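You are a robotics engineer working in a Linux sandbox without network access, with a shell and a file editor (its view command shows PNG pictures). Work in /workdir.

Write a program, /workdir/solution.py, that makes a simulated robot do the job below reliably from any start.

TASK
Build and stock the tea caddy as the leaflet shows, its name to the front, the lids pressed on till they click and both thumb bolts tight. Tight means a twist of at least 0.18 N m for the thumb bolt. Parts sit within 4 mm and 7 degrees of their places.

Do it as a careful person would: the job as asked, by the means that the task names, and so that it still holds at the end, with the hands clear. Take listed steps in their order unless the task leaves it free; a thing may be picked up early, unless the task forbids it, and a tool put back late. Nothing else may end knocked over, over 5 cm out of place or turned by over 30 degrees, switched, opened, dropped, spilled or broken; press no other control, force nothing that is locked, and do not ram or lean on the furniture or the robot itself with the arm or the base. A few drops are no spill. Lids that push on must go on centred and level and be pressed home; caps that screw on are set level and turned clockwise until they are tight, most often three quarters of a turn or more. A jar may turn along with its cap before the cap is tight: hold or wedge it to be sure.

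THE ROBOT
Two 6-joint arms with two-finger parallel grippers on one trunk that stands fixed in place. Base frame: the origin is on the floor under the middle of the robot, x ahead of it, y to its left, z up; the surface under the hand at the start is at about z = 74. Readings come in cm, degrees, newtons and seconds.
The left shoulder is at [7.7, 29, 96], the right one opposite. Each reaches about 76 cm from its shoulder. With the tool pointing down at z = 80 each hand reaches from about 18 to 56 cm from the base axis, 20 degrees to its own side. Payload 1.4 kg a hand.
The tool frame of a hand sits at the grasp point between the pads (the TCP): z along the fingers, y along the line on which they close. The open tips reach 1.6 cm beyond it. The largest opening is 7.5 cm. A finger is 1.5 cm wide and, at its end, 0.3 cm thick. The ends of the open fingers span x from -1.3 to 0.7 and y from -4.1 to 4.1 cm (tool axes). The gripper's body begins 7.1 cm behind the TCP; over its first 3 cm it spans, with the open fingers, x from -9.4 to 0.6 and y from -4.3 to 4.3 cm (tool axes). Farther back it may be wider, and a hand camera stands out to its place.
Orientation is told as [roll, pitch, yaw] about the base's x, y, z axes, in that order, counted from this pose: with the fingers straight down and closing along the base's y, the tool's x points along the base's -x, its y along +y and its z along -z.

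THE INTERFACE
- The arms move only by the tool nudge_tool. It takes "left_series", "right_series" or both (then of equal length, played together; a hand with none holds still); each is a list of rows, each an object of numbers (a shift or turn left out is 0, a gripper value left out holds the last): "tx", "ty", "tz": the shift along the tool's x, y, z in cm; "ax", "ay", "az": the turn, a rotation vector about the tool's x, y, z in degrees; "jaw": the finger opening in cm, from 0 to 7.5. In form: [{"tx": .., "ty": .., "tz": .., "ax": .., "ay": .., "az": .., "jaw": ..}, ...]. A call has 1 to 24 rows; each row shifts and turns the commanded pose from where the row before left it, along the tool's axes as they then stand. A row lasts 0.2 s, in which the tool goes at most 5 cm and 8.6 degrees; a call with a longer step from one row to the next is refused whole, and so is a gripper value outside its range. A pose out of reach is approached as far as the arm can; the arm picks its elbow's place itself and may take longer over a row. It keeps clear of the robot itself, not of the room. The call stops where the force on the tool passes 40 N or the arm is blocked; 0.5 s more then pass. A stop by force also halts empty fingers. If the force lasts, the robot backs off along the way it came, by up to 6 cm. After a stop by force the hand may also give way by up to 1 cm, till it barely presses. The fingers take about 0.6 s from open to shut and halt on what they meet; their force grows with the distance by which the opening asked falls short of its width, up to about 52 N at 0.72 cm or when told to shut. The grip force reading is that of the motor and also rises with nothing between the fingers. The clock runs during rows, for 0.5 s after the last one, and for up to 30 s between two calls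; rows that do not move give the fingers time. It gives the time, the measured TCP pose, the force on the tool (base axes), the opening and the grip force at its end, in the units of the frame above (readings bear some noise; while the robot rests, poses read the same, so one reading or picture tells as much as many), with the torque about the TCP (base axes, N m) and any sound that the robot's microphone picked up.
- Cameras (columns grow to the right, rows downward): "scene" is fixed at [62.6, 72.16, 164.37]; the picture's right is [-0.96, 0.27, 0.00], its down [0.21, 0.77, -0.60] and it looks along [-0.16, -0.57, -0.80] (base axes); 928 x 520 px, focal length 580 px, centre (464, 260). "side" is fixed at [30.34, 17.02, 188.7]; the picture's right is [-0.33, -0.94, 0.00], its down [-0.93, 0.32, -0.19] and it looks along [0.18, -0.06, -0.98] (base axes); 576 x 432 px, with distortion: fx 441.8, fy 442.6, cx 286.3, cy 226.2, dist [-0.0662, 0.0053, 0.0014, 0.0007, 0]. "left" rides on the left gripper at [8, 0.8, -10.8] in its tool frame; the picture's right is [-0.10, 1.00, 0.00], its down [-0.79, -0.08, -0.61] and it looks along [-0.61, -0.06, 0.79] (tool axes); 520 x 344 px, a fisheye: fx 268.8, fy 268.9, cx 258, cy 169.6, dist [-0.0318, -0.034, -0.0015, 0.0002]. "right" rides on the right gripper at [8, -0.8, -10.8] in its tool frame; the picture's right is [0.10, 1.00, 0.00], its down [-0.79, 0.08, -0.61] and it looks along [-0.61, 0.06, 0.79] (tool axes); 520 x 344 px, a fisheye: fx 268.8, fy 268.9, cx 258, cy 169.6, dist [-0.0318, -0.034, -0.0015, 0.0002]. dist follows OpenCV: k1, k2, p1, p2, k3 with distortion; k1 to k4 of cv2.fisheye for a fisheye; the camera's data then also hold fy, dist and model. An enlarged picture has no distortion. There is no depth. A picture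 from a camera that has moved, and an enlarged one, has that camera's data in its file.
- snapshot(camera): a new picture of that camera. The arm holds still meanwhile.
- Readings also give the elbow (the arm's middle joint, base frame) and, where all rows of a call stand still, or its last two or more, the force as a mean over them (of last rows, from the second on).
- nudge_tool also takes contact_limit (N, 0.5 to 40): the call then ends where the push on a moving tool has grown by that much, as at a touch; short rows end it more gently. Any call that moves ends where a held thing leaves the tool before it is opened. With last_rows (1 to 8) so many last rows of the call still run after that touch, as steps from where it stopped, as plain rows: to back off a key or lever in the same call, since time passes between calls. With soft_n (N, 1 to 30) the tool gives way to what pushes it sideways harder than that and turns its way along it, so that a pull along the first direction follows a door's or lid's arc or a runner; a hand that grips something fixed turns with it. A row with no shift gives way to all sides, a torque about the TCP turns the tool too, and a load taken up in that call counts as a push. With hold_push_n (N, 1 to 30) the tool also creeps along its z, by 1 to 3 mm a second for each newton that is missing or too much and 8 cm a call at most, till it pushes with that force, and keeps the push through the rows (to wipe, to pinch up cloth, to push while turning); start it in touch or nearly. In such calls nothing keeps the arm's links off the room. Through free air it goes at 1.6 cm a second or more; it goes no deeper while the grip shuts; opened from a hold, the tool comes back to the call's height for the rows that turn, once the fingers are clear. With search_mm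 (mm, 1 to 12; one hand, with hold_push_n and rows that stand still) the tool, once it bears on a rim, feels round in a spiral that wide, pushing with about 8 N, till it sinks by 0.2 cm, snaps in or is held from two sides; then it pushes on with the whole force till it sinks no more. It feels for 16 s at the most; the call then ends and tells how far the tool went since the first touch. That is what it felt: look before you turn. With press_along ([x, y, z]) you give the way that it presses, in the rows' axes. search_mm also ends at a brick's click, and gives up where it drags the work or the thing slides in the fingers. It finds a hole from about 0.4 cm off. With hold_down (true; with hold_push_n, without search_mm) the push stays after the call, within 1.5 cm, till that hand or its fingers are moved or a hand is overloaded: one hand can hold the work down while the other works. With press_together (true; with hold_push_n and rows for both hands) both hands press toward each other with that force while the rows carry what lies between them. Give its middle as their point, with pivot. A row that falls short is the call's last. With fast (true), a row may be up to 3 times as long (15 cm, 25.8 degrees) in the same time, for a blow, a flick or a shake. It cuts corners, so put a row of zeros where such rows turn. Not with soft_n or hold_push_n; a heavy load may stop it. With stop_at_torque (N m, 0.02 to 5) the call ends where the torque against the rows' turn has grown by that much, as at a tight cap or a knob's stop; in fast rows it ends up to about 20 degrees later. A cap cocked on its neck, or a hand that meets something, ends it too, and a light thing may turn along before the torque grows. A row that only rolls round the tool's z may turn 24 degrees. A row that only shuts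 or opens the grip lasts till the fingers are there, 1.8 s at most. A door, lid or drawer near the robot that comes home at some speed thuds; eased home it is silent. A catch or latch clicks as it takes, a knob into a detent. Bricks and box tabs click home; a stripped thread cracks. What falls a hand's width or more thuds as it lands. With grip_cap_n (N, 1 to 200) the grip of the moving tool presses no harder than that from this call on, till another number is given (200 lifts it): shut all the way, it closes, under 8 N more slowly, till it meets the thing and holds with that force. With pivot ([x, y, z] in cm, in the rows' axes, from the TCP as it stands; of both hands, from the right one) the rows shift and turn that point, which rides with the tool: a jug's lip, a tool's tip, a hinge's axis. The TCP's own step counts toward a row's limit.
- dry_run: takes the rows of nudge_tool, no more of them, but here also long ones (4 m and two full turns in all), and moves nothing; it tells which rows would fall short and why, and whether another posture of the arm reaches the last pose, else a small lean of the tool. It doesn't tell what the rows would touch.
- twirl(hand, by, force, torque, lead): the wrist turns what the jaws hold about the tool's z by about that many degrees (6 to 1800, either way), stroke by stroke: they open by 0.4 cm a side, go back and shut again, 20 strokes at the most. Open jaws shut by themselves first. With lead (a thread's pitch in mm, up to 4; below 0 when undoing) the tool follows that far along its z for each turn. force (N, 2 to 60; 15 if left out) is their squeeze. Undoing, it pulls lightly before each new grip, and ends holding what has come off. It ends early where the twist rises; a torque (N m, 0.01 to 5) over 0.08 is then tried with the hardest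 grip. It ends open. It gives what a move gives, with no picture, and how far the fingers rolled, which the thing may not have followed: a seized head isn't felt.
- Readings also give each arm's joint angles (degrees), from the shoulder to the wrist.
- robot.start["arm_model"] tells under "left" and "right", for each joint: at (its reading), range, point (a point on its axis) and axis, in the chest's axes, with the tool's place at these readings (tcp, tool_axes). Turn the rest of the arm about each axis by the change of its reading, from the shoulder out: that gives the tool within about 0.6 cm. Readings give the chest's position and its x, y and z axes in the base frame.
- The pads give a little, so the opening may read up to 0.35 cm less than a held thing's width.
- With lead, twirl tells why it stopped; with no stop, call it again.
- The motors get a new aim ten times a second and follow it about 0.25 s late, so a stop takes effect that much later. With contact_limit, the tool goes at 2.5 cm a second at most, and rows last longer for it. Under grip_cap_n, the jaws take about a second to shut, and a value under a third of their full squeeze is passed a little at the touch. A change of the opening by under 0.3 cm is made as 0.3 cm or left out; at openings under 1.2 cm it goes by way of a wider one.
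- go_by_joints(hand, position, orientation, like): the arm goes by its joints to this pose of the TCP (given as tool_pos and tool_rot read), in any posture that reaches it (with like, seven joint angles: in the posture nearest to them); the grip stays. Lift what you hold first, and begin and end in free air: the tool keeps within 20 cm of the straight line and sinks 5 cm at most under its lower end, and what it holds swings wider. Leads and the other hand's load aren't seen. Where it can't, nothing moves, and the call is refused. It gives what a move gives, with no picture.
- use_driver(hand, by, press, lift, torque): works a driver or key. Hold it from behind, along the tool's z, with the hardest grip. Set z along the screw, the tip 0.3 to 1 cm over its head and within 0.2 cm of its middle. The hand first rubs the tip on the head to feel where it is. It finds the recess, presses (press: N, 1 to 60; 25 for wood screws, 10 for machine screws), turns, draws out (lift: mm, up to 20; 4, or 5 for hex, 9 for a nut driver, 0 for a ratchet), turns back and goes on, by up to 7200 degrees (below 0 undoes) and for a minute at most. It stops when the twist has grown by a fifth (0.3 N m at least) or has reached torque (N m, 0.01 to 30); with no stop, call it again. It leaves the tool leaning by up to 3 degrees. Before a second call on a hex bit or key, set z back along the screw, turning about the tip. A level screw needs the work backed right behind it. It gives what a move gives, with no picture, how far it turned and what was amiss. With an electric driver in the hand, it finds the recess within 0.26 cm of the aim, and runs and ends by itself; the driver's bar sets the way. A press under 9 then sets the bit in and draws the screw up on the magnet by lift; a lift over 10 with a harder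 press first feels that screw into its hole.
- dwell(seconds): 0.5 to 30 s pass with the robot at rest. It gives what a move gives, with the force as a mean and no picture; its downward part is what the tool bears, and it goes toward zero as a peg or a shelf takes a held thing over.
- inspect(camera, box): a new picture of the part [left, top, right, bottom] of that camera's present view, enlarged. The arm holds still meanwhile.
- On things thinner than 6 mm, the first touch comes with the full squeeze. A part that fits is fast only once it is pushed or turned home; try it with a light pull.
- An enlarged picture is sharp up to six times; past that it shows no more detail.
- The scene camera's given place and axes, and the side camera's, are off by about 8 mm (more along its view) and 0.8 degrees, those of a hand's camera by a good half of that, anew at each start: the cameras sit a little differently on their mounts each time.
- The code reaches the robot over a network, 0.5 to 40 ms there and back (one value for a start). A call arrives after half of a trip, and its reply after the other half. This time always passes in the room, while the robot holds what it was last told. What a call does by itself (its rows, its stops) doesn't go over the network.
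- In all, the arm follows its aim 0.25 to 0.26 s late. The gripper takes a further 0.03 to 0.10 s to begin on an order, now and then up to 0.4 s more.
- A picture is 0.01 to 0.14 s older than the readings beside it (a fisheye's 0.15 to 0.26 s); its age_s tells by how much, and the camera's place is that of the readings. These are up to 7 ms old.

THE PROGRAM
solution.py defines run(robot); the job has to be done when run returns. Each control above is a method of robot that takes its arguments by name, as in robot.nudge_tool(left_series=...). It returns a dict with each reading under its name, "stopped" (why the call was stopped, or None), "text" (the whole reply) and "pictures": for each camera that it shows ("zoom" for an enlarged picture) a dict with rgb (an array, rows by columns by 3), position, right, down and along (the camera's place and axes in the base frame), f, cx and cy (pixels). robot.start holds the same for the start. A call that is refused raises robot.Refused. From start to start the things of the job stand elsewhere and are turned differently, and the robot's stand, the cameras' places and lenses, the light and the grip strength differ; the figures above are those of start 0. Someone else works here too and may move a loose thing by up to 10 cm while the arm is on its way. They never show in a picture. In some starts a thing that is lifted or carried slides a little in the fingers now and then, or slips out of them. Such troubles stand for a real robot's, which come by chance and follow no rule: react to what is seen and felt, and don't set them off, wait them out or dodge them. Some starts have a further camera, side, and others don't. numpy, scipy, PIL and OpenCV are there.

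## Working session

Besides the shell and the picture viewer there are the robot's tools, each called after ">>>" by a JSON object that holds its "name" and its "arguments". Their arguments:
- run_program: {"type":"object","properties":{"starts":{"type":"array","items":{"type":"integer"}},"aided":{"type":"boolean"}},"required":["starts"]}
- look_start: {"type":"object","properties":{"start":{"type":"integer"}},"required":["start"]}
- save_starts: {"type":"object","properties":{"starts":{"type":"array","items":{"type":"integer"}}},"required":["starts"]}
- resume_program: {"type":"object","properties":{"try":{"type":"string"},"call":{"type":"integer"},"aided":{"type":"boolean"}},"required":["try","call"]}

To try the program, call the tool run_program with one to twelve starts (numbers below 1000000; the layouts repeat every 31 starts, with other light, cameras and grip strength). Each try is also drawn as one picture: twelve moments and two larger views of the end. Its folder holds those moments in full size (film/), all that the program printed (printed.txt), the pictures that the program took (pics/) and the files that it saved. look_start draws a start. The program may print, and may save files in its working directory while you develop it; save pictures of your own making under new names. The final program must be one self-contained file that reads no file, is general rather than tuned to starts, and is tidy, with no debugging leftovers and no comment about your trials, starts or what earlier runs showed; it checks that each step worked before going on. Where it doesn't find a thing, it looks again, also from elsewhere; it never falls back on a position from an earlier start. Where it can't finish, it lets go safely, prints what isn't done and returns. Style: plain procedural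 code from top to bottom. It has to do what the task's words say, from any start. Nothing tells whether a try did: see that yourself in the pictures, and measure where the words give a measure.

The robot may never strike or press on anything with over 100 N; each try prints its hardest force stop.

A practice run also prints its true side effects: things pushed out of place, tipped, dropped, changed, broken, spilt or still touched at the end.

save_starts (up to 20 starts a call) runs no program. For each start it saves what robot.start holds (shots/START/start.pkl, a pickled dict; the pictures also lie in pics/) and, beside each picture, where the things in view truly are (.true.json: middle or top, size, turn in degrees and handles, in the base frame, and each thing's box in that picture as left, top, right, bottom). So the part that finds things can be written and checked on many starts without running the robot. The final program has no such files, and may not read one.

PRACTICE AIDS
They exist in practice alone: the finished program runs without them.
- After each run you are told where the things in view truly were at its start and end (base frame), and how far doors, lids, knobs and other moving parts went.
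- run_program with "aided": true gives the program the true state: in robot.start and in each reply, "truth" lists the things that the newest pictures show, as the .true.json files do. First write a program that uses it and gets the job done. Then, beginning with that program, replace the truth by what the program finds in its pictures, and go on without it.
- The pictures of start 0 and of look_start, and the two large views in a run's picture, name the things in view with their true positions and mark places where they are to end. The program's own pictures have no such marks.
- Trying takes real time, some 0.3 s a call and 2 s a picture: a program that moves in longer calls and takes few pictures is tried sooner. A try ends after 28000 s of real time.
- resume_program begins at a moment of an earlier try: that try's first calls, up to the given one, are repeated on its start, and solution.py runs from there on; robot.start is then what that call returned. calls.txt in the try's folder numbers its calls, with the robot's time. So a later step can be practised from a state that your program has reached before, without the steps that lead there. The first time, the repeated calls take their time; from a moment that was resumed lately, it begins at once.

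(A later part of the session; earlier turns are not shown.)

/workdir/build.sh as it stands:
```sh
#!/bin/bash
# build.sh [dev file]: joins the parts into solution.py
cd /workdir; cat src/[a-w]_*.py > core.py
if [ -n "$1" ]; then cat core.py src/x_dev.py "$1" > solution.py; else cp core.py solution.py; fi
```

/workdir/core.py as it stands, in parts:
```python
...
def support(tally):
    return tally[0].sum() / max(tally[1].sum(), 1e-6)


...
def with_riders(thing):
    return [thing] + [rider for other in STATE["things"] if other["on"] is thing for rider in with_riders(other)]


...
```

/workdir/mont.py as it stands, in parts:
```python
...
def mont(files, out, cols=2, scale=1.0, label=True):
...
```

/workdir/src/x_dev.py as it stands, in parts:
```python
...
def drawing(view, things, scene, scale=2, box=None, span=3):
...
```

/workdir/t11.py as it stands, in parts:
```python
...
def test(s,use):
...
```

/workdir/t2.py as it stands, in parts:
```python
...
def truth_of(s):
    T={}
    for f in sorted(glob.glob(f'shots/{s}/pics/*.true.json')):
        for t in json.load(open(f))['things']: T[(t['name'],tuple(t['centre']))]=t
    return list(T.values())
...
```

```bash
cd /workdir; cat src/c_vision.py src/d_belief.py
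```

```text
# ---------------------------------------------------------------- pictures and edges

def white_of(rgb):
    """The colour of the table top, which fills much of a whole picture."""
    pixels = rgb[::4, ::4].reshape(-1, 3).astype(np.float32)
    level = pixels.sum(1)
    low, high = np.percentile(level, [65, 92])
    return np.median(pixels[(level >= low) & (level <= high)], axis=0) + 1


def given_pose(picture):
    u, _, vt = np.linalg.svd(np.c_[picture["right"], picture["down"], picture["along"]])
    return frame(picture["position"], u @ vt)


def make_view(picture, camera):
    light = cv2.GaussianBlur((picture["rgb"] / camera["white"]).astype(np.float32) ** 2, (0, 0), 0.7)
    return dict(camera=camera, light=light, image=np.sqrt(light), lens=picture.get("model"), dist=picture.get("dist"),
                focal=np.array([picture["f"], picture.get("fy", picture["f"])]),
                centre=np.array([picture["cx"], picture["cy"]]) - 0.5, slopes={})


def project(view, P):
    T, k = view["camera"]["T"], view["dist"]
    Q = (np.asarray(P, float) - T[:3, 3]) @ T[:3, :3]
    if view["lens"] == "fisheye":
        r = np.maximum(np.hypot(Q[..., 0], Q[..., 1]), 1e-9)
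        t = np.minimum(np.arctan2(r, Q[..., 2]), 1.35)
        s = t * t
        xy = Q[..., :2] * (t * (1 + s * (k[0] + s * (k[1] + s * (k[2] + s * k[3])))) / r)[..., None]
    else:
        xy = Q[..., :2] / np.maximum(Q[..., 2:], 1e-3)
        if k is not None:
            x, y = xy[..., 0], xy[..., 1]
            s = np.minimum(x * x + y * y, 3)
            g = 1 + s * (k[0] + s * (k[1] + s * k[4]))
            xy = np.stack([x * g + 2 * k[2] * x * y + k[3] * (s + 2 * x * x),
                           y * g + k[2] * (s + 2 * y * y) + 2 * k[3] * x * y], -1)
    return xy * view["focal"] + view["centre"]


def in_picture(view, uv, margin=3):
    height, width = view["image"].shape[:2]
    inside = ((uv > margin) & (uv < np.array([width, height]) - 1 - margin)).all(-1)
    return inside & (norm(uv - view["centre"]) < 0.48 * width - margin) if view["lens"] == "fisheye" else inside


def sample(image, uv):
    return cv2.remap(image, uv.astype(np.float32), None, cv2.INTER_LINEAR, borderMode=cv2.BORDER_REPLICATE)


def first_hits(solid, eye, rays):
    """How far each ray goes to a convex solid (infinite if it misses), and the normal there."""
    along = solid["normals"] @ rays.T
    along[np.abs(along) < 1e-9] = 1e-9
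    t = (solid["limits"] - solid["normals"] @ eye)[:, None] / along
    entries = np.where(along < 0, t, -1e9)
    enter, leave = entries.max(0), np.where(along > 0, t, 1e9).min(0)
    normal = solid["normals"][entries.argmax(0)]
    if solid["radius"]:
        e, flat = eye[:2] - solid["centre"], rays[:, :2]
        a, b = (flat ** 2).sum(1), flat @ e
        root = b * b - a * (e @ e - solid["radius"] ** 2)
        half = np.sqrt(np.maximum(root, 0))
        wall = (-b - half) / a
        leave = np.where(root > 0, np.minimum(leave, (-b + half) / a), -1e9)
        outward = np.c_[(e + flat * wall[:, None]) / solid["radius"], 0 * wall]
        normal, enter = np.where((wall > enter)[:, None], outward, normal), np.maximum(enter, wall)
    return np.where((enter < leave) & (enter > 0), enter, np.inf), normal


def cast(scene, eye, rays):
    """Depth, shaded colour and place in the scene's list of what each ray meets first."""
    depth = np.where(rays[:, 2] < -1e-3, (TABLE - eye[2]) / np.minimum(rays[:, 2], -1e-3), 1e4)
    colour, owner = np.ones((len(rays), 3)), np.full(len(rays), -1)
    for number, thing in enumerate(scene):
        R, model = thing["T"][:3, :3], thing["shape"]
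        origin, own = (eye - thing["T"][:3, 3]) @ R, rays @ R
        own[np.abs(own) < 1e-9] = 1e-9
        if thing["T"][2, 3] < TABLE + 0.2 and model["high"][2] > 1.5:
            ground = origin + own * depth[:, None]
            shade = 0.25 * np.exp(-norm(ground - np.clip(ground, model["low"], model["high"])) / 2.5)
            colour[owner < 0] *= 1 - shade[owner < 0, None]
        a, b = (model["low"] - 1e-3 - origin) / own, (model["high"] + 1e-3 - origin) / own
        near = np.flatnonzero(np.maximum(np.minimum(a, b).max(1), 0) < np.maximum(a, b).min(1))
        for solid in model["solids"] if len(near) else ():
            far, normal = first_hits(solid, origin, own[near])
            hit = far < depth[near]
            k = near[hit]
            depth[k], owner[k] = far[hit], number
            colour[k] = np.outer(0.7 + 0.3 * normal[hit] @ R[2], COLOUR[solid["colour"]])
    return depth, colour, owner


def outline(model, eye, gap):
    """Points on a shape's edges, with their directions, in the shape's frame."""
    points, ways, lines = [np.zeros((0, 3))], [np.zeros((0, 3))], list(model["lines"])
    for x, y, r, z0, z1 in model["rounds"]:
        a = np.linspace(0, 2 * np.pi, int(np.clip(6.3 * r / gap, 10, 90)), endpoint=False)
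        for z in (z0, z1):
            points.append(np.c_[x + r * np.cos(a), y + r * np.sin(a), z + 0 * a])
            ways.append(np.c_[-np.sin(a), np.cos(a), 0 * a])
        e = eye[:2] - (x, y)
        spread = np.arccos(min(1, r / max(norm(e), 1e-6)))
        for a in np.arctan2(e[1], e[0]) + np.array([-spread, spread]):
            lines.append([[x + r * np.cos(a), y + r * np.sin(a), z] for z in (z0, z1)])
    lines = np.array(lines)
    count = np.round(norm(lines[:, 1] - lines[:, 0]) / gap + 0.2).astype(int)
    k = np.repeat(np.arange(len(count)), count)
    t = (np.arange(len(k)) - np.repeat(np.cumsum(count) - count, count) + 0.5) / count[k]
    along = lines[k, 1] - lines[k, 0]
    return np.vstack(points + [lines[k, 0] + along * t[:, None]]), np.vstack(ways + [unit(along)])


def edges(view, things, scene):
    """The edges of these things that the view should show, with the step of colour across each."""
    eye, focal = view["camera"]["T"][:3, 3], view["focal"][0]
    parts = []
    for number, thing in enumerate(things):
        T, model = thing["T"], thing["shape"]
        origin = carry(inv(T), eye)
        far = max(norm(origin - (model["low"] + model["high"]) / 2), 10)
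        points, ways = outline(model, origin, min(6 * far / focal, 1.0))
        parts.append((points, carry(T, points), ways @ T[:3, :3].T, np.full(len(points), number)))
    local, P, ways, who = [np.concatenate(column) for column in zip(*parts)]
    far, rays = norm(P - eye), unit(P - eye)
    across = np.cross(rays, ways)
    k = np.flatnonzero(in_picture(view, project(view, P)) & (norm(across) > 0.25))
    k = k[cast(scene, eye, rays[k])[0] > far[k] - 0.05]
    pixel = unit(across[k]) / focal
    seen = cast(scene, eye, np.vstack([rays[k] + s * pixel for s in (-2.6, -0.7, 0.7, 2.6)]))[1].reshape(4, -1, 3)
    step, clutter = seen[2] - seen[1], norm(seen[0] - seen[1]) + norm(seen[3] - seen[2])
    keep = (norm(step) > 0.07) & np.isfinite(clutter)
    k, step, clutter, pixel = k[keep], step[keep], clutter[keep], pixel[keep]
    uv = project(view, P[k])
    normal = unit(project(view, P[k] + 0.01 * ways[k]) - uv)[:, ::-1] * (1, -1)
    normal *= np.sign((normal * (project(view, eye + rays[k] + pixel) - uv)).sum(1))[:, None]
    hue = step - 0.5 * step.mean(1, keepdims=True)
    weight = np.minimum(norm(step) / 0.5, 1) * norm(across[k]) * np.where(clutter > 0.3 * norm(step), 0.35, 1)
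    return dict(local=local[k], who=who[k], uv=uv, normal=normal, weight=weight,
                probe=hue / (hue * step).sum(1)[:, None])


def match(view, found, span):
    """The offset in pixels from each edge to the best fitting step in the picture, and how sure that is."""
    offsets, along = np.arange(-span - 2, span + 3), found["normal"][:, ::-1] * (1, -1)
    light = sum(sample(view["light"], (found["uv"] + s * along)[:, None] + offsets[:, None] * found["normal"][:, None])
                for s in (-1.7, 0, 1.7)) / 3
    light = light / (2 * np.sqrt(light).mean(1, keepdims=True) + 0.02)
    steps = ((light[:, 2:] - light[:, :-2]) * found["probe"][:, None]).sum(2)
    middle, offsets = steps[:, 1:-1], offsets[2:-2]
    peak = (middle >= steps[:, :-2]) & (middle > steps[:, 2:]) & (middle > 0.08)
    score = peak * np.minimum(middle, 0.6) * np.exp(-0.5 * (offsets / (0.6 * span + 0.5)) ** 2)
    i, j = np.arange(len(score)), score.argmax(1)
    a, b, c = steps[i, j], steps[i, j + 1], steps[i, j + 2]
    fine = np.clip(0.5 * (a - c) / np.minimum(a - 2 * b + c, -1e-6), -0.5, 0.5)
    return offsets[j] + fine, peak[i, j] * np.clip(b / 0.3, 0, 1)


def agreement(view, found, P, blur):
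    """For each placing P of the edge points, how well the blurred picture bears them out (0 to 1)."""
    if blur not in view["slopes"]:
        image = cv2.GaussianBlur(view["image"], (0, 0), blur)
        view["slopes"][blur] = [cv2.Sobel(image, cv2.CV_32F, a, 1 - a) * float(0.31 * np.hypot(blur, 1))
                                for a in (1, 0)]
    uv, normal = project(view, P), found["normal"]
    gx, gy = [np.einsum("snc,nc->sn", sample(g, uv), found["probe"].astype(np.float32)) for g in view["slopes"][blur]]
    across, along = gx * normal[:, 0] + gy * normal[:, 1], np.abs(gx * normal[:, 1] - gy * normal[:, 0])
    return np.clip((across - 0.7 * along) / 0.6, 0, 1) @ found["weight"] / found["weight"].sum()


def thinned(found, most):
    total = np.cumsum(found["weight"])
    k = np.unique(np.searchsorted(total, (np.arange(most) + 0.5) / most * total[-1]))
    return {name: column[k] for name, column in found.items()}


def edge_points(things, found):
    T = np.array([thing["T"] for thing in things])[found["who"]]
    return np.einsum("nij,nj->ni", T[:, :3, :3], found["local"]) + T[:, :3, 3]


# ---------------------------------------------------------------- the filter: where everything is, and how surely

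ARM_DOUBT = np.r_[[2.5] * 6, 0, [1.0] * 4, 0, [0.7] * 3, [0.7] * 3, [0.08] * 3, [0.5] * 3]
HAND_DOUBT = np.array([0.1, 0.1, 0.1, 0.22, 0.22, 0.22])


def new_body(kind, local, on=None, size=6, **more):
    """Adds something with a pose to the filter. It rides on another body, or stands in the room."""
    first = len(STATE["drift"])
    STATE["cov"], STATE["drift"] = np.pad(STATE["cov"], (0, size)), np.pad(STATE["drift"], (0, size))
    body = dict(kind=kind, local=local, on=on, rows=slice(first, first + size), **more)
    STATE["bodies"].append(body)
    refresh()
    return body


def refresh():
    """Works out each body's pose in the room, and how that moves with the filter's numbers."""
    done = set()

    def update(body):
        if id(body) in done:
            return
        done.add(id(body))
        parent = body["on"]
        if parent:
            update(parent)
        if "errors" in body:
            body["local"] = true_pose(body["side"], body["q"], body["errors"])
        body["T"] = parent["T"] @ body["local"] if parent else body["local"]
        body["moves"] = parent["moves"].copy() if parent else np.zeros((6, len(STATE["drift"])))
        body["moves"][:, body["rows"]] = adjoint(body["T"]) @ body.get("effects", np.eye(6))

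    for body in STATE["bodies"]:
        update(body)


def loosen(body, doubt, about=None):
    """Adds doubt about a body's pose: shifts and turns in the axes of the pose about (its own if left out)."""
    A = np.diag(doubt) if about is None else adjoint(inv(body["T"]) @ about) * doubt
    STATE["cov"][body["rows"], body["rows"]] += A @ A.T


def put(body, T, on, doubt, about=None):
    """Forgets what was known of a body and sets it anew."""
    body["on"], body["local"] = on, inv(on["T"]) @ T if on else T
    STATE["cov"][body["rows"]] = 0
    STATE["cov"][:, body["rows"]] = 0
    refresh()
    loosen(body, doubt, about)


def sliding(shift, turn):
    """The doubt about something that stands on a level surface."""
    return np.array([shift, shift, 0, 0, 0, turn])


def advance(step):
    for body in STATE["bodies"]:
        if "errors" in body:
            body["errors"] = body["errors"] + step[body["rows"]]
        else:
            body["local"] = body["local"] @ screw(step[body["rows"]])
    STATE["drift"] = STATE["drift"] + step
    refresh()


def remember():
    return STATE["cov"].copy(), STATE["drift"], [dict(body) for body in STATE["bodies"]]


def recall(memory):
    STATE["cov"], STATE["drift"] = memory[0].copy(), memory[1]
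    for body, copy in zip(STATE["bodies"], memory[2]):
        body.update(copy)


def seek(view, things, scene):
    """Tries poses of the things (as one piece) against the camera, as far as the doubt goes, and takes the best."""
    found = edges(view, things, scene)
    if len(found["uv"]) < 10:
        return
    found = thinned(found, 160)
    P = edge_points(things, found)
    middle = P.mean(0)
    link = adjoint(frame(-middle)) @ (things[0]["moves"] - view["camera"]["moves"])
    values, axes = np.linalg.eigh(link @ STATE["cov"] @ link.T)
    sigmas = np.sqrt(np.maximum(values, 1e-10))
    random = np.random.default_rng(0)

    def placings(X):
        motion = (X * sigmas) @ axes.T
        turned = (P - middle) @ Rotation.from_rotvec(motion[:, 3:], degrees=True).as_matrix().transpose(0, 2, 1)
        return turned + middle + motion[:, None, :3]

    reach = np.sqrt((np.median(norm(project(view, placings(np.eye(6))) - project(view, P)), axis=1) ** 2).sum())
    if reach < 2:
        return
    X, width = 1.25 * random.normal(size=(2500, 6)), 0.5
    for _ in range(5):
        blur = int(np.clip(round(0.5 * width * reach), 1, 6))
        score = agreement(view, found, placings(X), blur) - 0.006 * (X ** 2).sum(1)
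        best = X[np.argsort(-score)[:25]]
        X = np.vstack([best, np.repeat(best, 24, axis=0) + 0.6 * width * random.normal(size=(600, 6))])
        width *= 0.62
    advance(STATE["cov"] @ link.T @ axes @ (best[0] / sigmas))


def fit(views, things, scene, spans=(6, 4, 3)):
    """Brings the models' edges onto the pictures' and updates the filter.

    Gives for each view and thing the weight of the edges that were borne out, and of all that should show.
    """
    size = len(STATE["drift"])
    tally, information = np.zeros((2, len(views), len(things))), np.zeros((size, size))
    for span in spans:
        matched = []
        for number, view in enumerate(views):
            found = edges(view, things, scene)
            if len(found["uv"]):
                matched.append((number, view, found, *match(view, found, span)))
        for _ in range(3):
            information, pull = np.zeros((size, size)), np.zeros(size)
            for number, view, found, offset, sure in matched:
                P, normal, who = edge_points(things, found), found["normal"], found["who"]
                uv = project(view, P)
                miss = offset - ((uv - found["uv"]) * normal).sum(1)
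                slope = np.stack([((project(view, P + 0.01 * a) - uv) * normal).sum(1) * 100 for a in np.eye(3)], 1)
                noise = np.hypot(0.5, 0.025 * norm(slope))
                weight = found["weight"] * sure / (2 * noise) ** 2
                weight = weight / (1 + (miss / np.maximum(1.3 * noise, span / 3)) ** 2) ** 2
                rows = np.c_[slope, np.radians(np.cross(P, slope))]
                for i in np.unique(who):
                    mine, link = who == i, things[i]["moves"] - view["camera"]["moves"]
                    information += link.T @ (rows[mine].T @ (rows[mine] * weight[mine, None])) @ link
                    pull += link.T @ (rows[mine].T @ (weight * miss)[mine])
                borne = found["weight"] * sure * (np.abs(miss) < 2.2 * noise)
                tally[:, number] = [np.bincount(who, w, len(things)) for w in (borne, found["weight"])]
            gain = np.linalg.solve(np.eye(size) + STATE["cov"] @ information, STATE["cov"])
            advance(gain @ (pull + information @ STATE["drift"]) - STATE["drift"])
    if information.any():
        STATE["cov"] = (gain + gain.T) / 2
    STATE["drift"] = np.zeros(size)
    return tally


def support(tally):
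    return tally[0].sum() / max(tally[1].sum(), 1e-6)


def arm_bodies(hand):
    """The gripper and the arm's links, as things that can be in the way."""
    points = linkage(hand["on"]["q"])[0] * [1, SIDE[hand["side"]], 1]
    bodies = [hand]
    for model, a, b in zip(LINKS, points, points[1:]):
        z = unit(b - a)
        x = unit(np.cross(z, [-a[1] + FOOT[1] * SIDE[hand["side"]], a[0] - FOOT[0], 0]))
        bodies.append(dict(T=frame(a, np.c_[x, np.cross(z, x), z]), shape=model))
    return bodies


def known(but=()):
    return [thing for thing in STATE["things"] if thing["known"] and not any(thing is other for other in but)]


def whole_scene(but=()):
    return known(but) + [body for hand in STATE["hands"].values() for body in arm_bodies(hand)]


def things_of(kind):
    return [thing for thing in STATE["things"] if thing["kind"] == kind]


def take_readings(reply):
    STATE["reply"] = reply
    for side, hand in STATE["hands"].items():
        roll, pitch, yaw = reply[side + "_tool_rot"]
        arm = hand["on"]
        arm["read"] = tool(reply[side + "_tool_pos"], yaw, -pitch, roll)
        q = inverse(arm["read"], side)
        if np.abs(q - arm["q"]).max() > 0.5:
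            T = true_pose(side, q, arm["errors"])
            arm["effects"] = np.array([between(T, true_pose(side, q, arm["errors"] + 0.01 * a)) * 100
                                       for a in np.eye(len(ARM_DOUBT))]).T
        hand["moved"] |= np.abs(q - arm["q"]).max() > 0.05
        arm["q"] = q
        if abs(reply[side + "_opening"] - hand["opening"]) > 0.03:
            hand["opening"] = reply[side + "_opening"]
            hand["shape"] = gripper_shape(hand["opening"])
    refresh()


def set_up(robot):
    STATE.clear()
    STATE.update(robot=robot, bodies=[], things=[], hands={}, cameras={}, cov=np.zeros((0, 0)), drift=np.zeros(0))
    for side in SIDE:
        size = len(ARM_DOUBT)
        arm = new_body("arm", np.eye(4), size=size, side=side, q=np.zeros(6), errors=np.zeros(size),
                       effects=np.zeros((6, size)))
        loosen(arm, ARM_DOUBT)
        STATE["hands"][side] = new_body("hand", np.eye(4), arm, side=side, opening=-1, moved=True, holds=None)
    take_readings(robot.start)
    for hand in STATE["hands"].values():
        hand.update(aim=hand["on"]["read"], adrift=True)
    for name, picture in robot.start["pictures"].items():
        hand = STATE["hands"].get(name)
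        camera = new_body("camera", inv(hand["T"]) @ given_pose(picture) if hand else given_pose(picture), hand,
                          white=white_of(picture["rgb"]), placed=False)
        loosen(camera, np.repeat([0.45, 0.35] if hand else [0.9, 0.8], 3) * [1, 1, 1 if hand else 1.6, 1, 1, 1])
        camera["whole"] = make_view(picture, camera)
        STATE["cameras"][name] = camera
    counts = {"short divider": 3, "lid": 3, "post": 2, "bolt": 2}
    for kind, model in SHAPES.items():
        for _ in range(counts.get(kind, 1)):
            STATE["things"].append(new_body(kind, np.eye(4), shape=model, known=False, lost=False, done=False))
    for kind, (holder, places) in HOLDERS.items():
        for thing, place in zip(things_of(kind), places):
            thing.update(on=things_of(holder)[0], local=place)


def take_view(name, focus=None):
    """A new picture; with focus (some points), an enlarged one of these, or None if they are out of sight."""
    robot, camera, hand = STATE["robot"], STATE["cameras"][name], STATE["hands"].get(name)
    if hand and hand["moved"]:
        put(hand, hand["on"]["T"], hand["on"], HAND_DOUBT)
        hand["moved"] = False
    if focus is None:
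        camera["whole"] = make_view(robot.snapshot(camera=name)["pictures"][name], camera)
        return camera["whole"]
    uv = project(camera["whole"], focus)
    if not in_picture(camera["whole"], uv.mean(0), 12):
        return None
    middle, half = (uv.min(0) + uv.max(0)) / 2, np.maximum(np.ptp(uv, axis=0) / 2 + 6, 40)
    size = camera["whole"]["image"].shape[1::-1]
    box = np.r_[np.maximum(middle - half, 0), np.minimum(middle + half, size)]
    return make_view(robot.inspect(camera=name, box=[int(v) for v in box])["pictures"]["zoom"], camera)
```

```bash
cd /workdir; cat src/e_motion.py src/f_find.py src/x_dev.py e1.py t11.py
```

```text
# ---------------------------------------------------------------- moving the arms

# How far each joint's command has to lead before friction lets the joint follow.
FRICTION = np.array([0.22, 0.85, 0.52, 0.35, 0.36, 0.3])


def rows_through(start, poses):
    rows = []
    for pose in poses:
        step = between(start, pose)
        count = int(max(1, np.ceil(norm(step[:3]) / 4.9), np.ceil(norm(step[3:]) / 8.4)))
        for i in range(count):
            shift = rot(step[3:] * i / count).T @ step[:3]
            rows.append(dict(zip(("tx", "ty", "tz", "ax", "ay", "az"), map(float, np.r_[shift, step[3:]] / count))))
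        start = pose
    return rows


def send(hand, poses, jaw=None, **options):
    """Commands the poses, a row each. False if the arm was stopped or fell short."""
    rows = rows_through(hand["aim"], poses)
    if jaw is not None:
        rows[0]["jaw"] = float(np.clip(jaw, 0, 7.5))
    hand["aim"] = poses[-1]
    for first in range(0, len(rows), 24):
        reply = STATE["robot"].nudge_tool(**{hand["side"] + "_series": rows[first:first + 24]}, **options)
        take_readings(reply)
        if reply["stopped"] or "out of reach" in reply["text"]:
            hand.update(aim=hand["on"]["read"], adrift=True)
            return False
    return True


def drive(hand, path, touching=False, jaw=None, **options):
    """Takes the hand through these true poses, leading each joint by its friction.

    Unless it is touching something, where the joints come to rest also tells where the command really lies.
    """
    side, arm = hand["side"], hand["on"]
    q = start = arm["q"]
    lead, way, poses = inverse(hand["aim"], side) - q, np.zeros(6), []
    for T in path:
        target = np.clip(joints_for(hand, T), LOWEST, HIGHEST)
        moving = np.abs(target - q) > 0.025
        way = np.where(moving, np.sign(target - q), way)
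        lead, q = np.where(moving, way * FRICTION, lead), np.where(moving, target, q)
        poses.append(forward(np.clip(q + lead, LOWEST - 0.9, HIGHEST + 0.9), side))
    if not send(hand, poses + poses[-1:], jaw, **options):
        return False
    if touching:
        return True
    if norm(hand["T"][:3, 3] - path[-1][:3, 3]) > 1.5 and not hand["adrift"]:
        return False
    slid = (np.abs(arm["q"] - start) > 0.06) & (way != 0)
    hand["aim"] = forward(np.where(slid, arm["q"] + way * FRICTION, inverse(hand["aim"], side)), side)
    hand["adrift"] &= not slid.all()
    return True


def line(A, B, step=1.0, turn=4.0):
    """Poses on the straight way from A to B."""
    motion = between(A, B)
    count = int(max(1, np.ceil(norm(motion[:3]) / step), np.ceil(norm(motion[3:]) / turn)))
    return [A @ screw(motion * (i + 1) / count) for i in range(count)]


def settle(hand, T, points=((0, 0, 0),), within=0.08, tries=4):
    """Corrects the hand till these points (in its frame) are where they would be with the hand at T."""
    for _ in range(tries):
        miss = carry(hand["T"], points) - carry(T, points)
        if norm(miss * [1, 1, 0.4]).max() < within:
            return True
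        drive(hand, line(hand["T"], T))
    return norm((carry(hand["T"], points) - carry(T, points)) * [1, 1, 0.4]).max() < within


def set_jaw(hand, opening, **options):
    send(hand, [hand["aim"]], opening, **options)


def swing(hand, A, B, step=3.5):
    """Poses from A to B on an arc round the arm's foot, easing in and out."""
    foot, ends = FOOT * [1, SIDE[hand["side"]], 0], []
    for T in (A, B):
        out, (yaw, tilt, roll) = T[:3, 3] - foot, tool_angles(T)
        ends.append(np.array([norm(out[:2]), heading(out), out[2], wrap(yaw - heading(out)), tilt, roll]))
    change = ends[1] - ends[0]
    length = norm([change[0], np.radians(change[1]) * max(ends[0][0], ends[1][0]), change[2]])
    count = int(max(length / step, norm([change[1] + change[3], change[4], change[5]]) / 6.5)) + 3
    speed = np.minimum(np.minimum(np.arange(count), np.arange(count)[::-1]) + 0.6, 2)
    poses = []
    for part in np.cumsum(speed) / speed.sum():
        radius, turn, z, yaw, tilt, roll = ends[0] + part * change
        poses.append(tool(foot + rot([0, 0, turn]) @ [radius, 0, z], turn + yaw, tilt, roll))
    return poses


# ---------------------------------------------------------------- finding things

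GRID_STEP = 0.8
GRID = np.stack(np.meshgrid(np.arange(12, 92, GRID_STEP), np.arange(-72, 76, GRID_STEP), [TABLE], indexing="ij"),
                -1)[:, :, 0]


def likeness(a, b):
    """How alike two colours are (0 to 1), going more by hue than by brightness."""
    d = np.log(np.asarray(a) + 0.06) - np.log(np.asarray(b) + 0.06)
    return np.exp(-0.5 * (((d[..., 0] - d[..., 1]) / 0.17) ** 2 + ((d[..., 2] - d[..., 1]) / 0.27) ** 2
                          + (d.mean(-1) / 0.45) ** 2))


def with_riders(thing):
    return [thing] + [rider for other in STATE["things"] if other["on"] is thing for rider in with_riders(other)]


def corners_of(thing, grow=0.0):
    model = thing["shape"]
    return carry(thing["T"], list(itertools.product(*zip(model["low"] - grow, model["high"] + grow))))


def colour_fit(view, group, scene):
    """How well the picture has the things' colours, how well the table's round them, and how much of them shows."""
    eye = view["camera"]["T"][:3, 3]
    corners = np.vstack([corners_of(thing, 1.2) for thing in group])
    low, high = corners.min(0), corners.max(0)
    P = low + (high - low) * np.random.default_rng(0).random((900, 3))
    uv, rays = project(view, P), unit(P - eye)
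    _, paint, owner = cast(group + scene, eye, rays)
    like = likeness(sample(view["image"], uv[None])[0], paint)
    usable = in_picture(view, uv) & np.isfinite(like)
    on_it, round_it = usable & (owner >= 0) & (owner < len(group)), usable & (owner < 0)
    whole = np.isfinite(cast(group, eye, rays)[1][:, 0]) & (cast(group, eye, rays)[2] >= 0)
    return (like[on_it].sum() / max(on_it.sum(), 1), like[round_it].sum() / max(round_it.sum(), 1),
            on_it.sum() / max(whole.sum(), 1))


def patches(view, thing, scene, near):
    """Places on the table where the picture has a patch of the thing's colour and size, with the patch's heading."""
    model, eye = thing["shape"], view["camera"]["T"][:3, 3]
    size = model["high"] - model["low"]
    white = thing["kind"] == "sugar"
    P = GRID + UP * size[2] * (1 if white else 0.4)
    uv = project(view, P)
    image = sample(view["image"], uv)
    free = in_picture(view, uv) & (norm(GRID - near[0]) < near[1] + size[0] if near else True)
    free[free] = cast(scene, eye, unit(P[free] - eye))[2] < 0
    like = (free * likeness(image, 0.85 * np.array(COLOUR[model["solids"][0]["colour"]]))).astype(np.float32)
    if white:
        # On the white table this carton stands out only by its bright top.
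        level = cv2.morphologyEx(image.mean(-1), cv2.MORPH_CLOSE, np.ones((3, 3)))
        ring = cv2.dilate(level, cv2.circle(np.zeros((15, 15), np.uint8), (7, 7), 7, 1))
        like *= np.clip((level - cv2.blur(ring, (3, 3))) / 0.15 + 0.2, 0, 1)
    half = int((size[:2].max() / 2 + 4.5) / GRID_STEP)
    offsets = GRID_STEP * np.stack(np.meshgrid(*[np.arange(-half, half + 1)] * 2, [0], indexing="ij"), -1)[:, :, 0]
    yaws = np.arange(0, 180, 10) if size[0] > 1.5 * size[1] else [0]
    scores = []
    for yaw in yaws:
        beyond = (np.abs(offsets @ rot([0, 0, yaw])) - size / 2).max(-1)
        core, rim = beyond < 0.3, (beyond > 2.5) & (beyond < 4.2)
        scores.append(cv2.filter2D(like, -1, (core / core.sum() - rim / rim.sum()).astype(np.float32)))
    best, spots = np.max(scores, axis=0), []
    while len(spots) < (8 if white else 5) and best.max() > 0.07:
        at = np.unravel_index(best.argmax(), best.shape)
        spots.append((GRID[at], yaws[np.argmax([score[at] for score in scores])] if len(yaws) > 1 else None))
        best[norm(GRID - GRID[at]) < max(4, 0.4 * size[0])] = 0
    return spots


def guesses(view, thing, scene, near):
    """Poses at which the thing's edges roughly show in the view, with a score for each."""
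    found_poses, symmetry = [], thing["shape"]["symmetry"]
    middle = (thing["shape"]["low"] + thing["shape"]["high"]) * [0.5, 0.5, 0]
    members = [(inv(thing["T"]) @ rider["T"], rider["shape"]) for rider in with_riders(thing)]
    shifts = np.array([(x, y, 0) for x in np.arange(-3, 3.1, 0.6) for y in np.arange(-3, 3.1, 0.6)])
    for spot, yaw in patches(view, thing, scene, near):
        blur = int(np.clip(round(0.3 * view["focal"][0] / norm(spot - view["camera"]["T"][:3, 3])), 1, 5))
        tried = []
        for turn in np.arange(0, max(symmetry, 1), 15) if yaw is None else yaw + np.array([-5, 0, 5]):
            T = spin(turn, spot) @ frame(-middle)
            group = [dict(T=T @ local, shape=model) for local, model in members]
            found = edges(view, group, group + scene)
            if found["weight"].sum() > 2:
                found = thinned(found, 70)
                score = agreement(view, found, edge_points(group, found) + shifts[:, None], blur)
                tried.append((score.max(), frame(shifts[score.argmax()]) @ T))
        found_poses += sorted(tried, key=lambda guess: -guess[0])[:1]
    return found_poses


def try_pose(thing, T, view, scene):
    """Fits the thing to the view from about T. Gives how much the picture then looks like it (0 to 1)."""
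    group = with_riders(thing)
    put(thing, T, None, sliding(1.0, 6 if thing["shape"]["symmetry"] else 0))
    seek(view, group, group + scene)
    tally = fit([view], group, group + scene, (4, 3))
    colour, table, shown = colour_fit(view, group, scene)
    thing["why"] = np.array([support(tally), colour, table, shown])
    return support(tally) * min(colour / 0.45, 1) * min(table / 0.55, 1) * min(shown / 0.7, 1)


def find(thing, views, near=None):
    """Looks for a thing anywhere on the table, or within a (point, radius). True if it is found."""
    scene = whole_scene(with_riders(thing))
    ranked = sorted(((score, T, view) for view in views for score, T in guesses(view, thing, scene, near)),
                    key=lambda guess: -guess[0])
    before, best, after = remember(), 0.72, None
    for _, T, view in ranked[:4]:
        score = try_pose(thing, T, view, scene)
        if score > best:
            best, after = score, remember()
            after[2][[b is thing for b in STATE["bodies"]].index(True)]["score"] = score
        recall(before)
        if best > 0.85:
            break
    if after:
        recall(after)
        for member in with_riders(thing):
            member.update(known=True, lost=False)
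    return bool(after)


def register(view):
    """Fits all known things to a new view. Gives the tally for them, or None if the view would not fit."""
    things, scene, before = known(), whole_scene(), remember()
    standing = [thing for thing in things if not any(hand["holds"] is thing for hand in STATE["hands"].values())]
    seek(view, standing, scene)
    tally = fit([view], things, scene)
    if tally[1].sum() > 15 and support(tally) > 0.4:
        view["camera"]["placed"] = True
        return tally
    recall(before)
    return None


def calibrate_camera(hand, views):
    """Finds where a hand's camera sits from the outline of the open fingers in its pictures."""
    fingers = dict(hand, shape=finger_shape(hand["opening"]), T=hand["T"])
    stand_in = new_body("fingers", np.eye(4), hand, shape=fingers["shape"])
    before, tries = remember(), []
    for view in views:
        seek(view, [stand_in], [stand_in])
        tries.append((support(fit(views, [stand_in], [stand_in], (4, 3, 3))), remember()))
        recall(before)
    score, after = max(tries, key=lambda attempt: attempt[0])
    recall(after)
    return score



import pickle, time, os
cv2.setNumThreads(1)
np.set_printoptions(precision=2, suppress=True, linewidth=190)
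LOG = []
def drawing(view, things, scene, scale=2, box=None, span=3):
    im=cv2.resize((255*np.clip(view['image'][...,::-1]/1.3,0,1)**.75).astype(np.uint8),None,fx=scale,fy=scale,interpolation=cv2.INTER_CUBIC)
    e=edges(view,things,scene)
    if len(e['uv']):
        off,sure=match(view,e,span)
        for u,n,o,s,w in zip(e['uv'],e['normal'],off,sure,e['weight']):
            t=n[::-1]*(1,-1); col=(0,255,0) if s>.3 and abs(o)<1.1 else (0,0,255)
            a,b=[tuple((((u+k*t*(.5+w)+.5)*scale-.5)*16).astype(int)) for k in (-1,1)]
            cv2.line(im,a,b,col,1,cv2.LINE_AA,4)
    if box is not None:
        u=project(view,box[0]); im=cv2.getRectSubPix(im,(box[1],box[1]),tuple(float(x) for x in (u+.5)*scale))
    return im
def run(robot):
    t0=time.time(); set_up(robot); P=[]
    def grab(names):
        for n in names:
            if n in STATE['cameras']:
                p=dict(robot.snapshot(camera=n)['pictures'][n]); p.update(cam=n,read={k:v for k,v in STATE['reply'].items() if k not in('pictures','text','truth','arm_model')}); P.append(p)
    for k,(p,yaw,tilt) in enumerate((((22,44,104),15,15),((30,36,102),-50,33),((33,17,98),-15,5),((38,38,96),20,15))):
        for s,h in STATE['hands'].items():
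            T=tool(np.array(p)*[1,SIDE[s],1],yaw*SIDE[s],tilt)
            ok=drive(h,swing(h,h['T'],T)); print(s,ok,between(h['T'],T),h['on']['q'].round(),STATE['reply']['stopped'])
        grab(['left','right']+(['scene','side'] if k<2 else []))
    pickle.dump(P,open('pics.pkl','wb')); print('real',t0%10000,time.time()%10000,STATE['reply']['time'])
import sys,time,pickle,os
exec(open('core.py').read()+open('src/x_dev.py').read())
from t2 import truth_of
from mont import mont
NAMES={'tea caddy':'tray','sugar carton':'sugar','coffee carton':'coffee','creamer carton':'creamer','cocoa carton':'cocoa','black tea tin':'black tea','green tea tin':'green tea','camomile tin':'camomile','spoon beaker':'beaker','handle post':'post','handle bar':'bar'}
ORDER=['tray','bar','long rack','short rack','stand','creamer','cocoa','beaker','black tea','green tea','camomile','coffee','sugar','lid']
_tp=try_pose
def try_pose(thing,*a):
    global WHY
    r=_tp(thing,*a)
    if WHY is None or r>WHY[0]: WHY=np.r_[r,thing['why']]
    return r
WHY=None
def test(s,use):
    global WHY
    class R: start=pickle.load(open(f'shots/{s}/start.pkl','rb'))
    set_up(R); P=pickle.load(open(f'runs/010_start{s}/pics.pkl','rb')); t0=time.time()
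    msg=''
    for h in SIDE:
        cam=STATE['cameras'][h]; vs=[make_view(p,cam) for p in P if p['cam']==h][:3]
        L=cam['local'].copy(); sc=calibrate_camera(STATE['hands'][h],vs); msg+=f'{sc:.2f}{between(L,cam["local"])[:3]} '
    print(s)
    for k in sorted({p['read']['time'] for p in P}):
        ps=[p for p in P if p['read']['time']==k and p['cam'] in use]; take_readings(ps[0]['read'])
        for hand in STATE['hands'].values(): put(hand,hand['on']['T'],hand['on'],HAND_DOUBT)
        views=[make_view(p,STATE['cameras'][p['cam']]) for p in ps]; msg='  '
        tray=things_of('tray')[0]
        if not tray['known']: find(tray,views); msg+=f"tray {tray.get('score',0):.2f} "
        if not tray['known']: print('  no tray'); continue
        ok=[]
        for p,v in zip(ps,views):
            t=register(v); msg+='' if t is not None and support(t)>.65 else f"{p['cam'][:2]}:{support(t) if t is not None else -1:.2f} "
            if t is not None: ok.append(v)
        for kind in ORDER:
            for th in things_of(kind):
                if not th['known']:
                    WHY=None
                    if find(th,ok): msg+=f"{kind[:5]} {th['score']:.2f} " if th['score']<.8 else ''
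                    else: msg+=f"[{kind} {WHY}] "; break
        if msg.strip(): print(msg,'%.0fs'%(time.time()-t0))
    err=[]; 
    for t in truth_of(s):
        kind=NAMES.get(t['name'],t['name']); d=min((th['T'][:2,3]-t['centre'][:2] for th in things_of(kind)),key=norm); err.append(d)
    err=np.array(err); print('  dev',norm(err-np.median(err,0)).max().round(1),[t['kind'] for t in STATE['things'] if not t['known']])
if __name__=='__main__':
    for s in sys.argv[2:]: test(int(s),sys.argv[1].split(','))
```

View /workdir/start0/pics/000_scene.png

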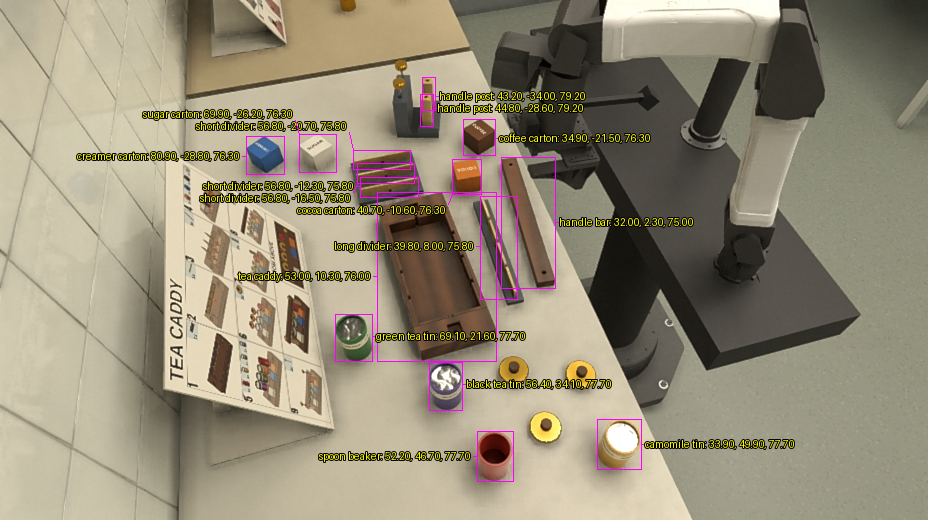

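```bash
cd /workdir; ls tmp | head -80; ls shots/0 shots/0/pics; cat t2.py | head -40; cat mont.py; ls runs/010_start0 runs/009_start15
```

```text
D.pkl
a.png
b.png
o1
o2
views.pkl
views2.pkl
shots/0:
pics
start.pkl

shots/0/pics:
000_left.json
000_left.png
000_left.true.json
000_right.json
000_right.png
000_right.true.json
000_scene.json
000_scene.png
000_scene.true.json
000_side.json
000_side.png
000_side.true.json
import pickle,time,json,glob,sys
from models import *
from mont import mont
np.set_printoptions(precision=2,suppress=True,linewidth=170)
def truth_of(s):
    T={}
    for f in sorted(glob.glob(f'shots/{s}/pics/*.true.json')):
        for t in json.load(open(f))['things']: T[(t['name'],tuple(t['centre']))]=t
    return list(T.values())
if __name__=='__main__':
  P=pickle.load(open('runs/007_start15/pics.pkl','rb'))[:35]+pickle.load(open('runs/006_start15/pics.pkl','rb'))[2:]
  M=build(PAR); things=from_truth(truth_of(15),M,PAR); ims=[]; out=[]
  sure=[t for t in things if t['kind'] not in('stand','bolt','long rack','short rack')]
  for i,p in enumerate(P):
    v=make_view(p); h=dict(T=read_pose(p['read'],p['cam']),shape=hand_mask(7.5)); T0=h['T'].copy(); V0=v['T'].copy()
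    if not v['lens']:
        v['T']=out[-1][0]['T'].copy(); out.append((v,out[-1][1],p)); continue
    sc=things+[h]; f=freedom([v,h],T0[:3,3],[.6,.6,.6,3,3,3],T0[:3,:3])
    t0=time.time(); g=np.linspace(-2,2,11)
    s=seek(v,sure,sc,f,[[0],[0],[0],g,g,g],4)
    g=np.linspace(-1.2,1.2,5)
    s=seek(v,sure,sc,f,[g,g,g,[-.25,0,.25],[-.25,0,.25],[-.25,0,.25]],3)
    r=fit([(v,sure,sc)],[f],[10,7,5,3,3]); e=r[0][2]
    print(i,p['tag'],'%.2f %.2f %d %.1fs'%(s,e['good']@e['weight']/e['weight'].sum(),len(e['uv']),time.time()-t0),h['T'][:3,3]-T0[:3,3],rvec(T0[:3,:3].T@h['T'][:3,:3]),ik(h['T'],p['cam'])-ik(T0,p['cam']))
    out.append((v,h,p))
    e=edges(v,things,sc); ims.append(draw(v,e,*match(v,e,3),scale=1.2))
  pickle.dump(out,open('tmp/views.pkl','wb'))
  mont(ims[:3]+ims[5:8],'tmp/a.png',3)
import sys, cv2, numpy as np
def mont(files, out, cols=2, scale=1.0, label=True):
    ims=[cv2.imread(f) if isinstance(f,str) else f for f in files]
    ims=[cv2.resize(i,None,fx=scale,fy=scale,interpolation=cv2.INTER_AREA if scale<1 else cv2.INTER_CUBIC) for i in ims]
    h=max(i.shape[0] for i in ims); w=max(i.shape[1] for i in ims)
    rows=(len(ims)+cols-1)//cols
    M=np.zeros((rows*h,cols*w,3),np.uint8)
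    for k,i in enumerate(ims):
        i=i.copy()
        if label and isinstance(files[k],str): cv2.putText(i,'/'.join(files[k].split('/')[-3::2]),(3,12),0,0.4,(0,255,255),1)
        M[k//cols*h:k//cols*h+i.shape[0],k%cols*w:k%cols*w+i.shape[1]]=i
    cv2.imwrite(out,M)
if __name__=='__main__':
    mont(sys.argv[4:],sys.argv[1],int(sys.argv[2]),float(sys.argv[3]))
runs/009_start15:
calls.txt
film
film.png
pics
pics.pkl
printed.txt
solution.py

runs/010_start0:
calls.txt
film
film.png
pics
pics.pkl
printed.txt
solution.py
```

```bash
cd /workdir; export OMP_NUM_THREADS=1
python3 - <<'E'
from t2 import truth_of
for s in range(20):
    T=truth_of(s); print(s,[ (t['name'][:3],round(t.get('turn',t.get('turn_deg',0)))) for t in T if 'carton' in t['name'] or 'caddy' in t['name']])
print(T[0]); print({t['name'] for t in T})
E
python3 - <<'E'
import re
p='/workdir/src/f_find.py'; s=open(p).read()
s=s.replace('''    middle = (thing["shape"]["low"] + thing["shape"]["high"]) * [0.5, 0.5, 0]
''','''    boxes = [solid["corners"] for solid in thing["shape"]["solids"]]
    middle = np.average([box.mean(0) for box in boxes], 0, [np.ptp(box, axis=0).prod() for box in boxes]) * [1, 1, 0]
''')
s=s.replace('''sorted(tried, key=lambda guess: -guess[0])[:1]''','''sorted(tried, key=lambda guess: -guess[0])[:2 if symmetry == 360 else 1]''')
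s=s.replace('support(tally) > 0.4:','support(tally) > 0.55:')
open(p,'w').write(s)
E
./build.sh; (python3 t11.py left,right,scene 0 1 2 3 4 5 > tmp/o1 & python3 t11.py left,right,scene 6 8 10 13 14 18 > tmp/o2; wait); cat tmp/o1 tmp/o2
```

```text
0 [('tea', 0), ('sug', 0), ('cof', 0), ('cre', 0), ('coc', 0)]
1 [('tea', 0), ('sug', 0), ('cof', 0), ('cre', 0), ('coc', 0)]
2 [('tea', 0), ('sug', 0), ('cof', 0), ('cre', 0), ('coc', 0)]
3 [('tea', 0), ('sug', 0), ('cof', 0), ('cre', 0), ('coc', 0)]
4 [('tea', 0), ('sug', 0), ('cof', 0), ('cre', 0), ('coc', 0)]
5 [('tea', 0), ('sug', 0), ('cof', 0), ('cre', 0), ('coc', 0)]
6 [('tea', 0), ('sug', 0), ('cof', 0), ('cre', 0), ('coc', 0)]
7 [('tea', 0), ('sug', 0), ('cof', 0), ('cre', 0), ('coc', 0)]
8 [('tea', 0), ('sug', 0), ('cof', 0), ('cre', 0), ('coc', 0)]
9 [('tea', 0), ('sug', 0), ('cof', 0), ('cre', 0), ('coc', 0)]
10 [('tea', 0), ('sug', 0), ('cof', 0), ('cre', 0), ('coc', 0)]
11 [('tea', 0), ('sug', 0), ('cof', 0), ('cre', 0), ('coc', 0)]
12 [('tea', 0), ('sug', 0), ('cof', 0), ('cre', 0), ('coc', 0)]
13 [('tea', 0), ('sug', 0), ('cof', 0), ('cre', 0), ('coc', 0)]
14 [('tea', 0), ('sug', 0), ('cof', 0), ('cre', 0), ('coc', 0)]
15 [('tea', 0), ('sug', 0), ('cof', 0), ('cre', 0), ('coc', 0)]
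16 [('tea', 0), ('sug', 0), ('cof', 0), ('cre', 0), ('coc', 0)]
17 [('tea', 0), ('sug', 0), ('cof', 0), ('cre', 0), ('coc', 0)]
18 [('tea', 0), ('sug', 0), ('cof', 0), ('cre', 0), ('coc', 0)]
19 [('tea', 0), ('sug', 0), ('cof', 0), ('cre', 0), ('coc', 0)]
{'name': 'tea caddy', 'centre': [48.0, 14.2, 76.0], 'size': [33.0, 13.3, 4.0], 'yaw': -87.0, 'tilt': 0, 'foot_top_z': [74.0, 78.0], 'box': [204, 149, 347, 265]}
{'sugar carton', 'cocoa carton', 'black tea tin', 'creamer carton', 'camomile tin', 'long divider', 'green tea tin', 'spoon beaker', 'handle post', 'coffee carton', 'handle bar', 'short divider', 'tea caddy'}
0
  tray 0.91 lid 0.74  14s
  dev 0.5 []
1
  no tray
  tray 0.90 long  0.77 [short rack [0.21 0.21 0.47 0.74 0.98]] [stand [0.39 0.39 0.71 0.57 0.97]] [beaker [0.69 0.69 0.53 0.94 1.  ]] lid 0.80 [lid [0.57 0.78 0.33 0.94 1.  ]]  15s
  [stand [0.44 0.79 0.75 0.83 0.39]] lid 0.79 [lid [0.65 0.9  0.32 0.91 1.  ]]  21s
  [stand [0.58 0.58 0.64 0.66 0.84]]  25s
  dev 54.0 ['stand', 'post', 'post', 'bolt', 'bolt']
2
  tray 0.86 lid 0.76 [lid [0.69 0.83 0.37 0.89 1.  ]]  14s
  dev 0.4 []
3
  tray 0.89 [stand [0.7  0.76 0.51 0.91 0.64]] [beaker [0.59 0.87 0.3  0.86 1.  ]] [lid [0.63 0.74 0.38 0.85 1.  ]]  12s
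  [stand [0.57 0.57 0.55 0.89 1.  ]] lid 0.79  19s
  [stand [0.53 0.53 0.53 0.86 1.  ]]  23s
  [stand [0.62 0.62 0.6  0.91 1.  ]]  27s
  dev 64.5 ['stand', 'post', 'post', 'bolt', 'bolt']
4
  tray 0.87 [cocoa [0.46 0.95 0.6  0.94 0.34]] lid 0.79  12s
  dev 0.5 []
5
  tray 0.87 [bar [0.38 0.94 0.81 0.9  0.28]] [long rack [0.54 0.54 0.58 0.62 1.  ]]  12s
  dev 0.5 []
6
  tray 0.84 sc:-1.00 [bar [0.33 0.33 0.5  0.63 1.  ]] [long rack [0.38 0.51 0.34 0.73 0.81]] stand 0.73 [beaker [0.52 0.53 0.44 0.94 1.  ]] [coffee [0.63 0.63 0.54 0.65 0.8 ]] [sugar [0.57 0.57 0.84 0.89 1.  ]] [lid [0.58 0.67 0.39 0.96 1.  ]]  11s
  bar 0.76 [lid [0.71 0.71 0.46 0.89 1.  ]]  17s
  [lid [0.58 0.58 0.47 0.84 1.  ]]  18s
  [lid [0.32 0.46 0.32 0.72 1.  ]]  19s
  dev 10.8 ['lid']
8
  tray 0.89 lid 0.80 lid 0.77  13s
  dev 0.4 []
10
  tray 0.80 lid 0.79 lid 0.74  13s
  dev 0.7 []
13
  tray 0.82 [stand [0.58 0.58 0.51 0.88 0.71]] [lid [0.61 0.7  0.39 0.72 1.  ]]  13s
  lid 0.80 lid 0.74  20s
  dev 0.4 []
14
  tray 0.91 [lid [0.69 0.81 0.38 0.91 1.  ]]  13s
  [lid [0.6  0.77 0.35 0.92 1.  ]]  14s
  [lid [0.58 0.9  0.29 0.79 1.  ]]  16s
  lid 0.79  17s
  dev 0.9 []
18
  tray 0.86 bar 0.77 [stand [0.42 0.64 0.75 0.54 0.47]] lid 0.77  13s
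  [stand [0.42 0.42 0.56 0.82 0.95]]  19s
  [stand [0.45 0.74 0.71 0.92 0.42]]  23s
  [stand [0.36 0.39 0.5  0.62 0.66]]  27s
  dev 60.7 ['stand', 'post', 'post', 'bolt', 'bolt']
```

```bash
cd /workdir; export OMP_NUM_THREADS=1
python3 - <<'E'
from t2 import truth_of
for s in range(8):
    T=truth_of(s); print(s,[ (t['name'][:3],round(t['yaw'])) for t in T if 'carton' in t['name'] or 'caddy' in t['name']],[(t['centre'][:2],t['yaw']) for t in T if 'post' in t['name']])
E
cat > t16.py <<'E'
from t11 import *
import t11
ims=[]
_f=t11.try_pose; tried=[]
def tp(thing,T,view,scene):
    r=_f(thing,T,view,scene)
    if thing['kind']=='stand' and view['lens']:
        g=with_riders(thing); im=drawing(view,g,g+scene,1.5,(thing['T'][:3,3]+[0,0,5],240)); cv2.putText(im,'%.2f %s'%(r,thing['why']),(2,12),0,.36,(255,0,0),1); tried.append((r,im))
    return r
t11.try_pose=tp
for s in (1,3,18):
    tried.clear(); test(s,['left','right','scene']); ims+=[i for r,i in sorted(tried,key=lambda a:-a[0])[:4]]
mont(ims,'tmp/a.png',4)
E
python3 t16.py >/dev/null
```

```text
0 [('tea', -88), ('sug', -150), ('cof', 115), ('cre', -55), ('coc', -3)] [([44.8, -28.6], -107.0), ([43.2, -34.0], -107.0)]
1 [('tea', -91), ('sug', -83), ('cof', 20), ('cre', -30), ('coc', 1)] [([51.7, -17.6], -101.0), ([50.6, -23.1], -101.0)]
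2 [('tea', -95), ('sug', -2), ('cof', 1), ('cre', 81), ('coc', 135)] [([50.3, -38.3], -89.0), ([50.4, -43.9], -89.0)]
3 [('tea', 84), ('sug', -110), ('cof', 94), ('cre', -55), ('coc', -161)] [([52.1, -36.8], -98.0), ([51.3, -42.3], -98.0)]
4 [('tea', -90), ('sug', 87), ('cof', 106), ('cre', 57), ('coc', -127)] [([53.9, -23.8], -86.0), ([54.3, -29.4], -86.0)]
5 [('tea', -95), ('sug', -36), ('cof', -139), ('cre', 174), ('coc', -154)] [([54.7, -34.4], -96.0), ([54.2, -40.0], -96.0)]
6 [('tea', -90), ('sug', 140), ('cof', 7), ('cre', 40), ('coc', 126)] [([41.2, -34.2], -88.0), ([41.4, -39.8], -88.0)]
7 [('tea', -88), ('sug', 18), ('cof', 91), ('cre', -63), ('coc', -87)] [([48.9, -34.3], -79.0), ([49.9, -39.8], -79.0)]
```

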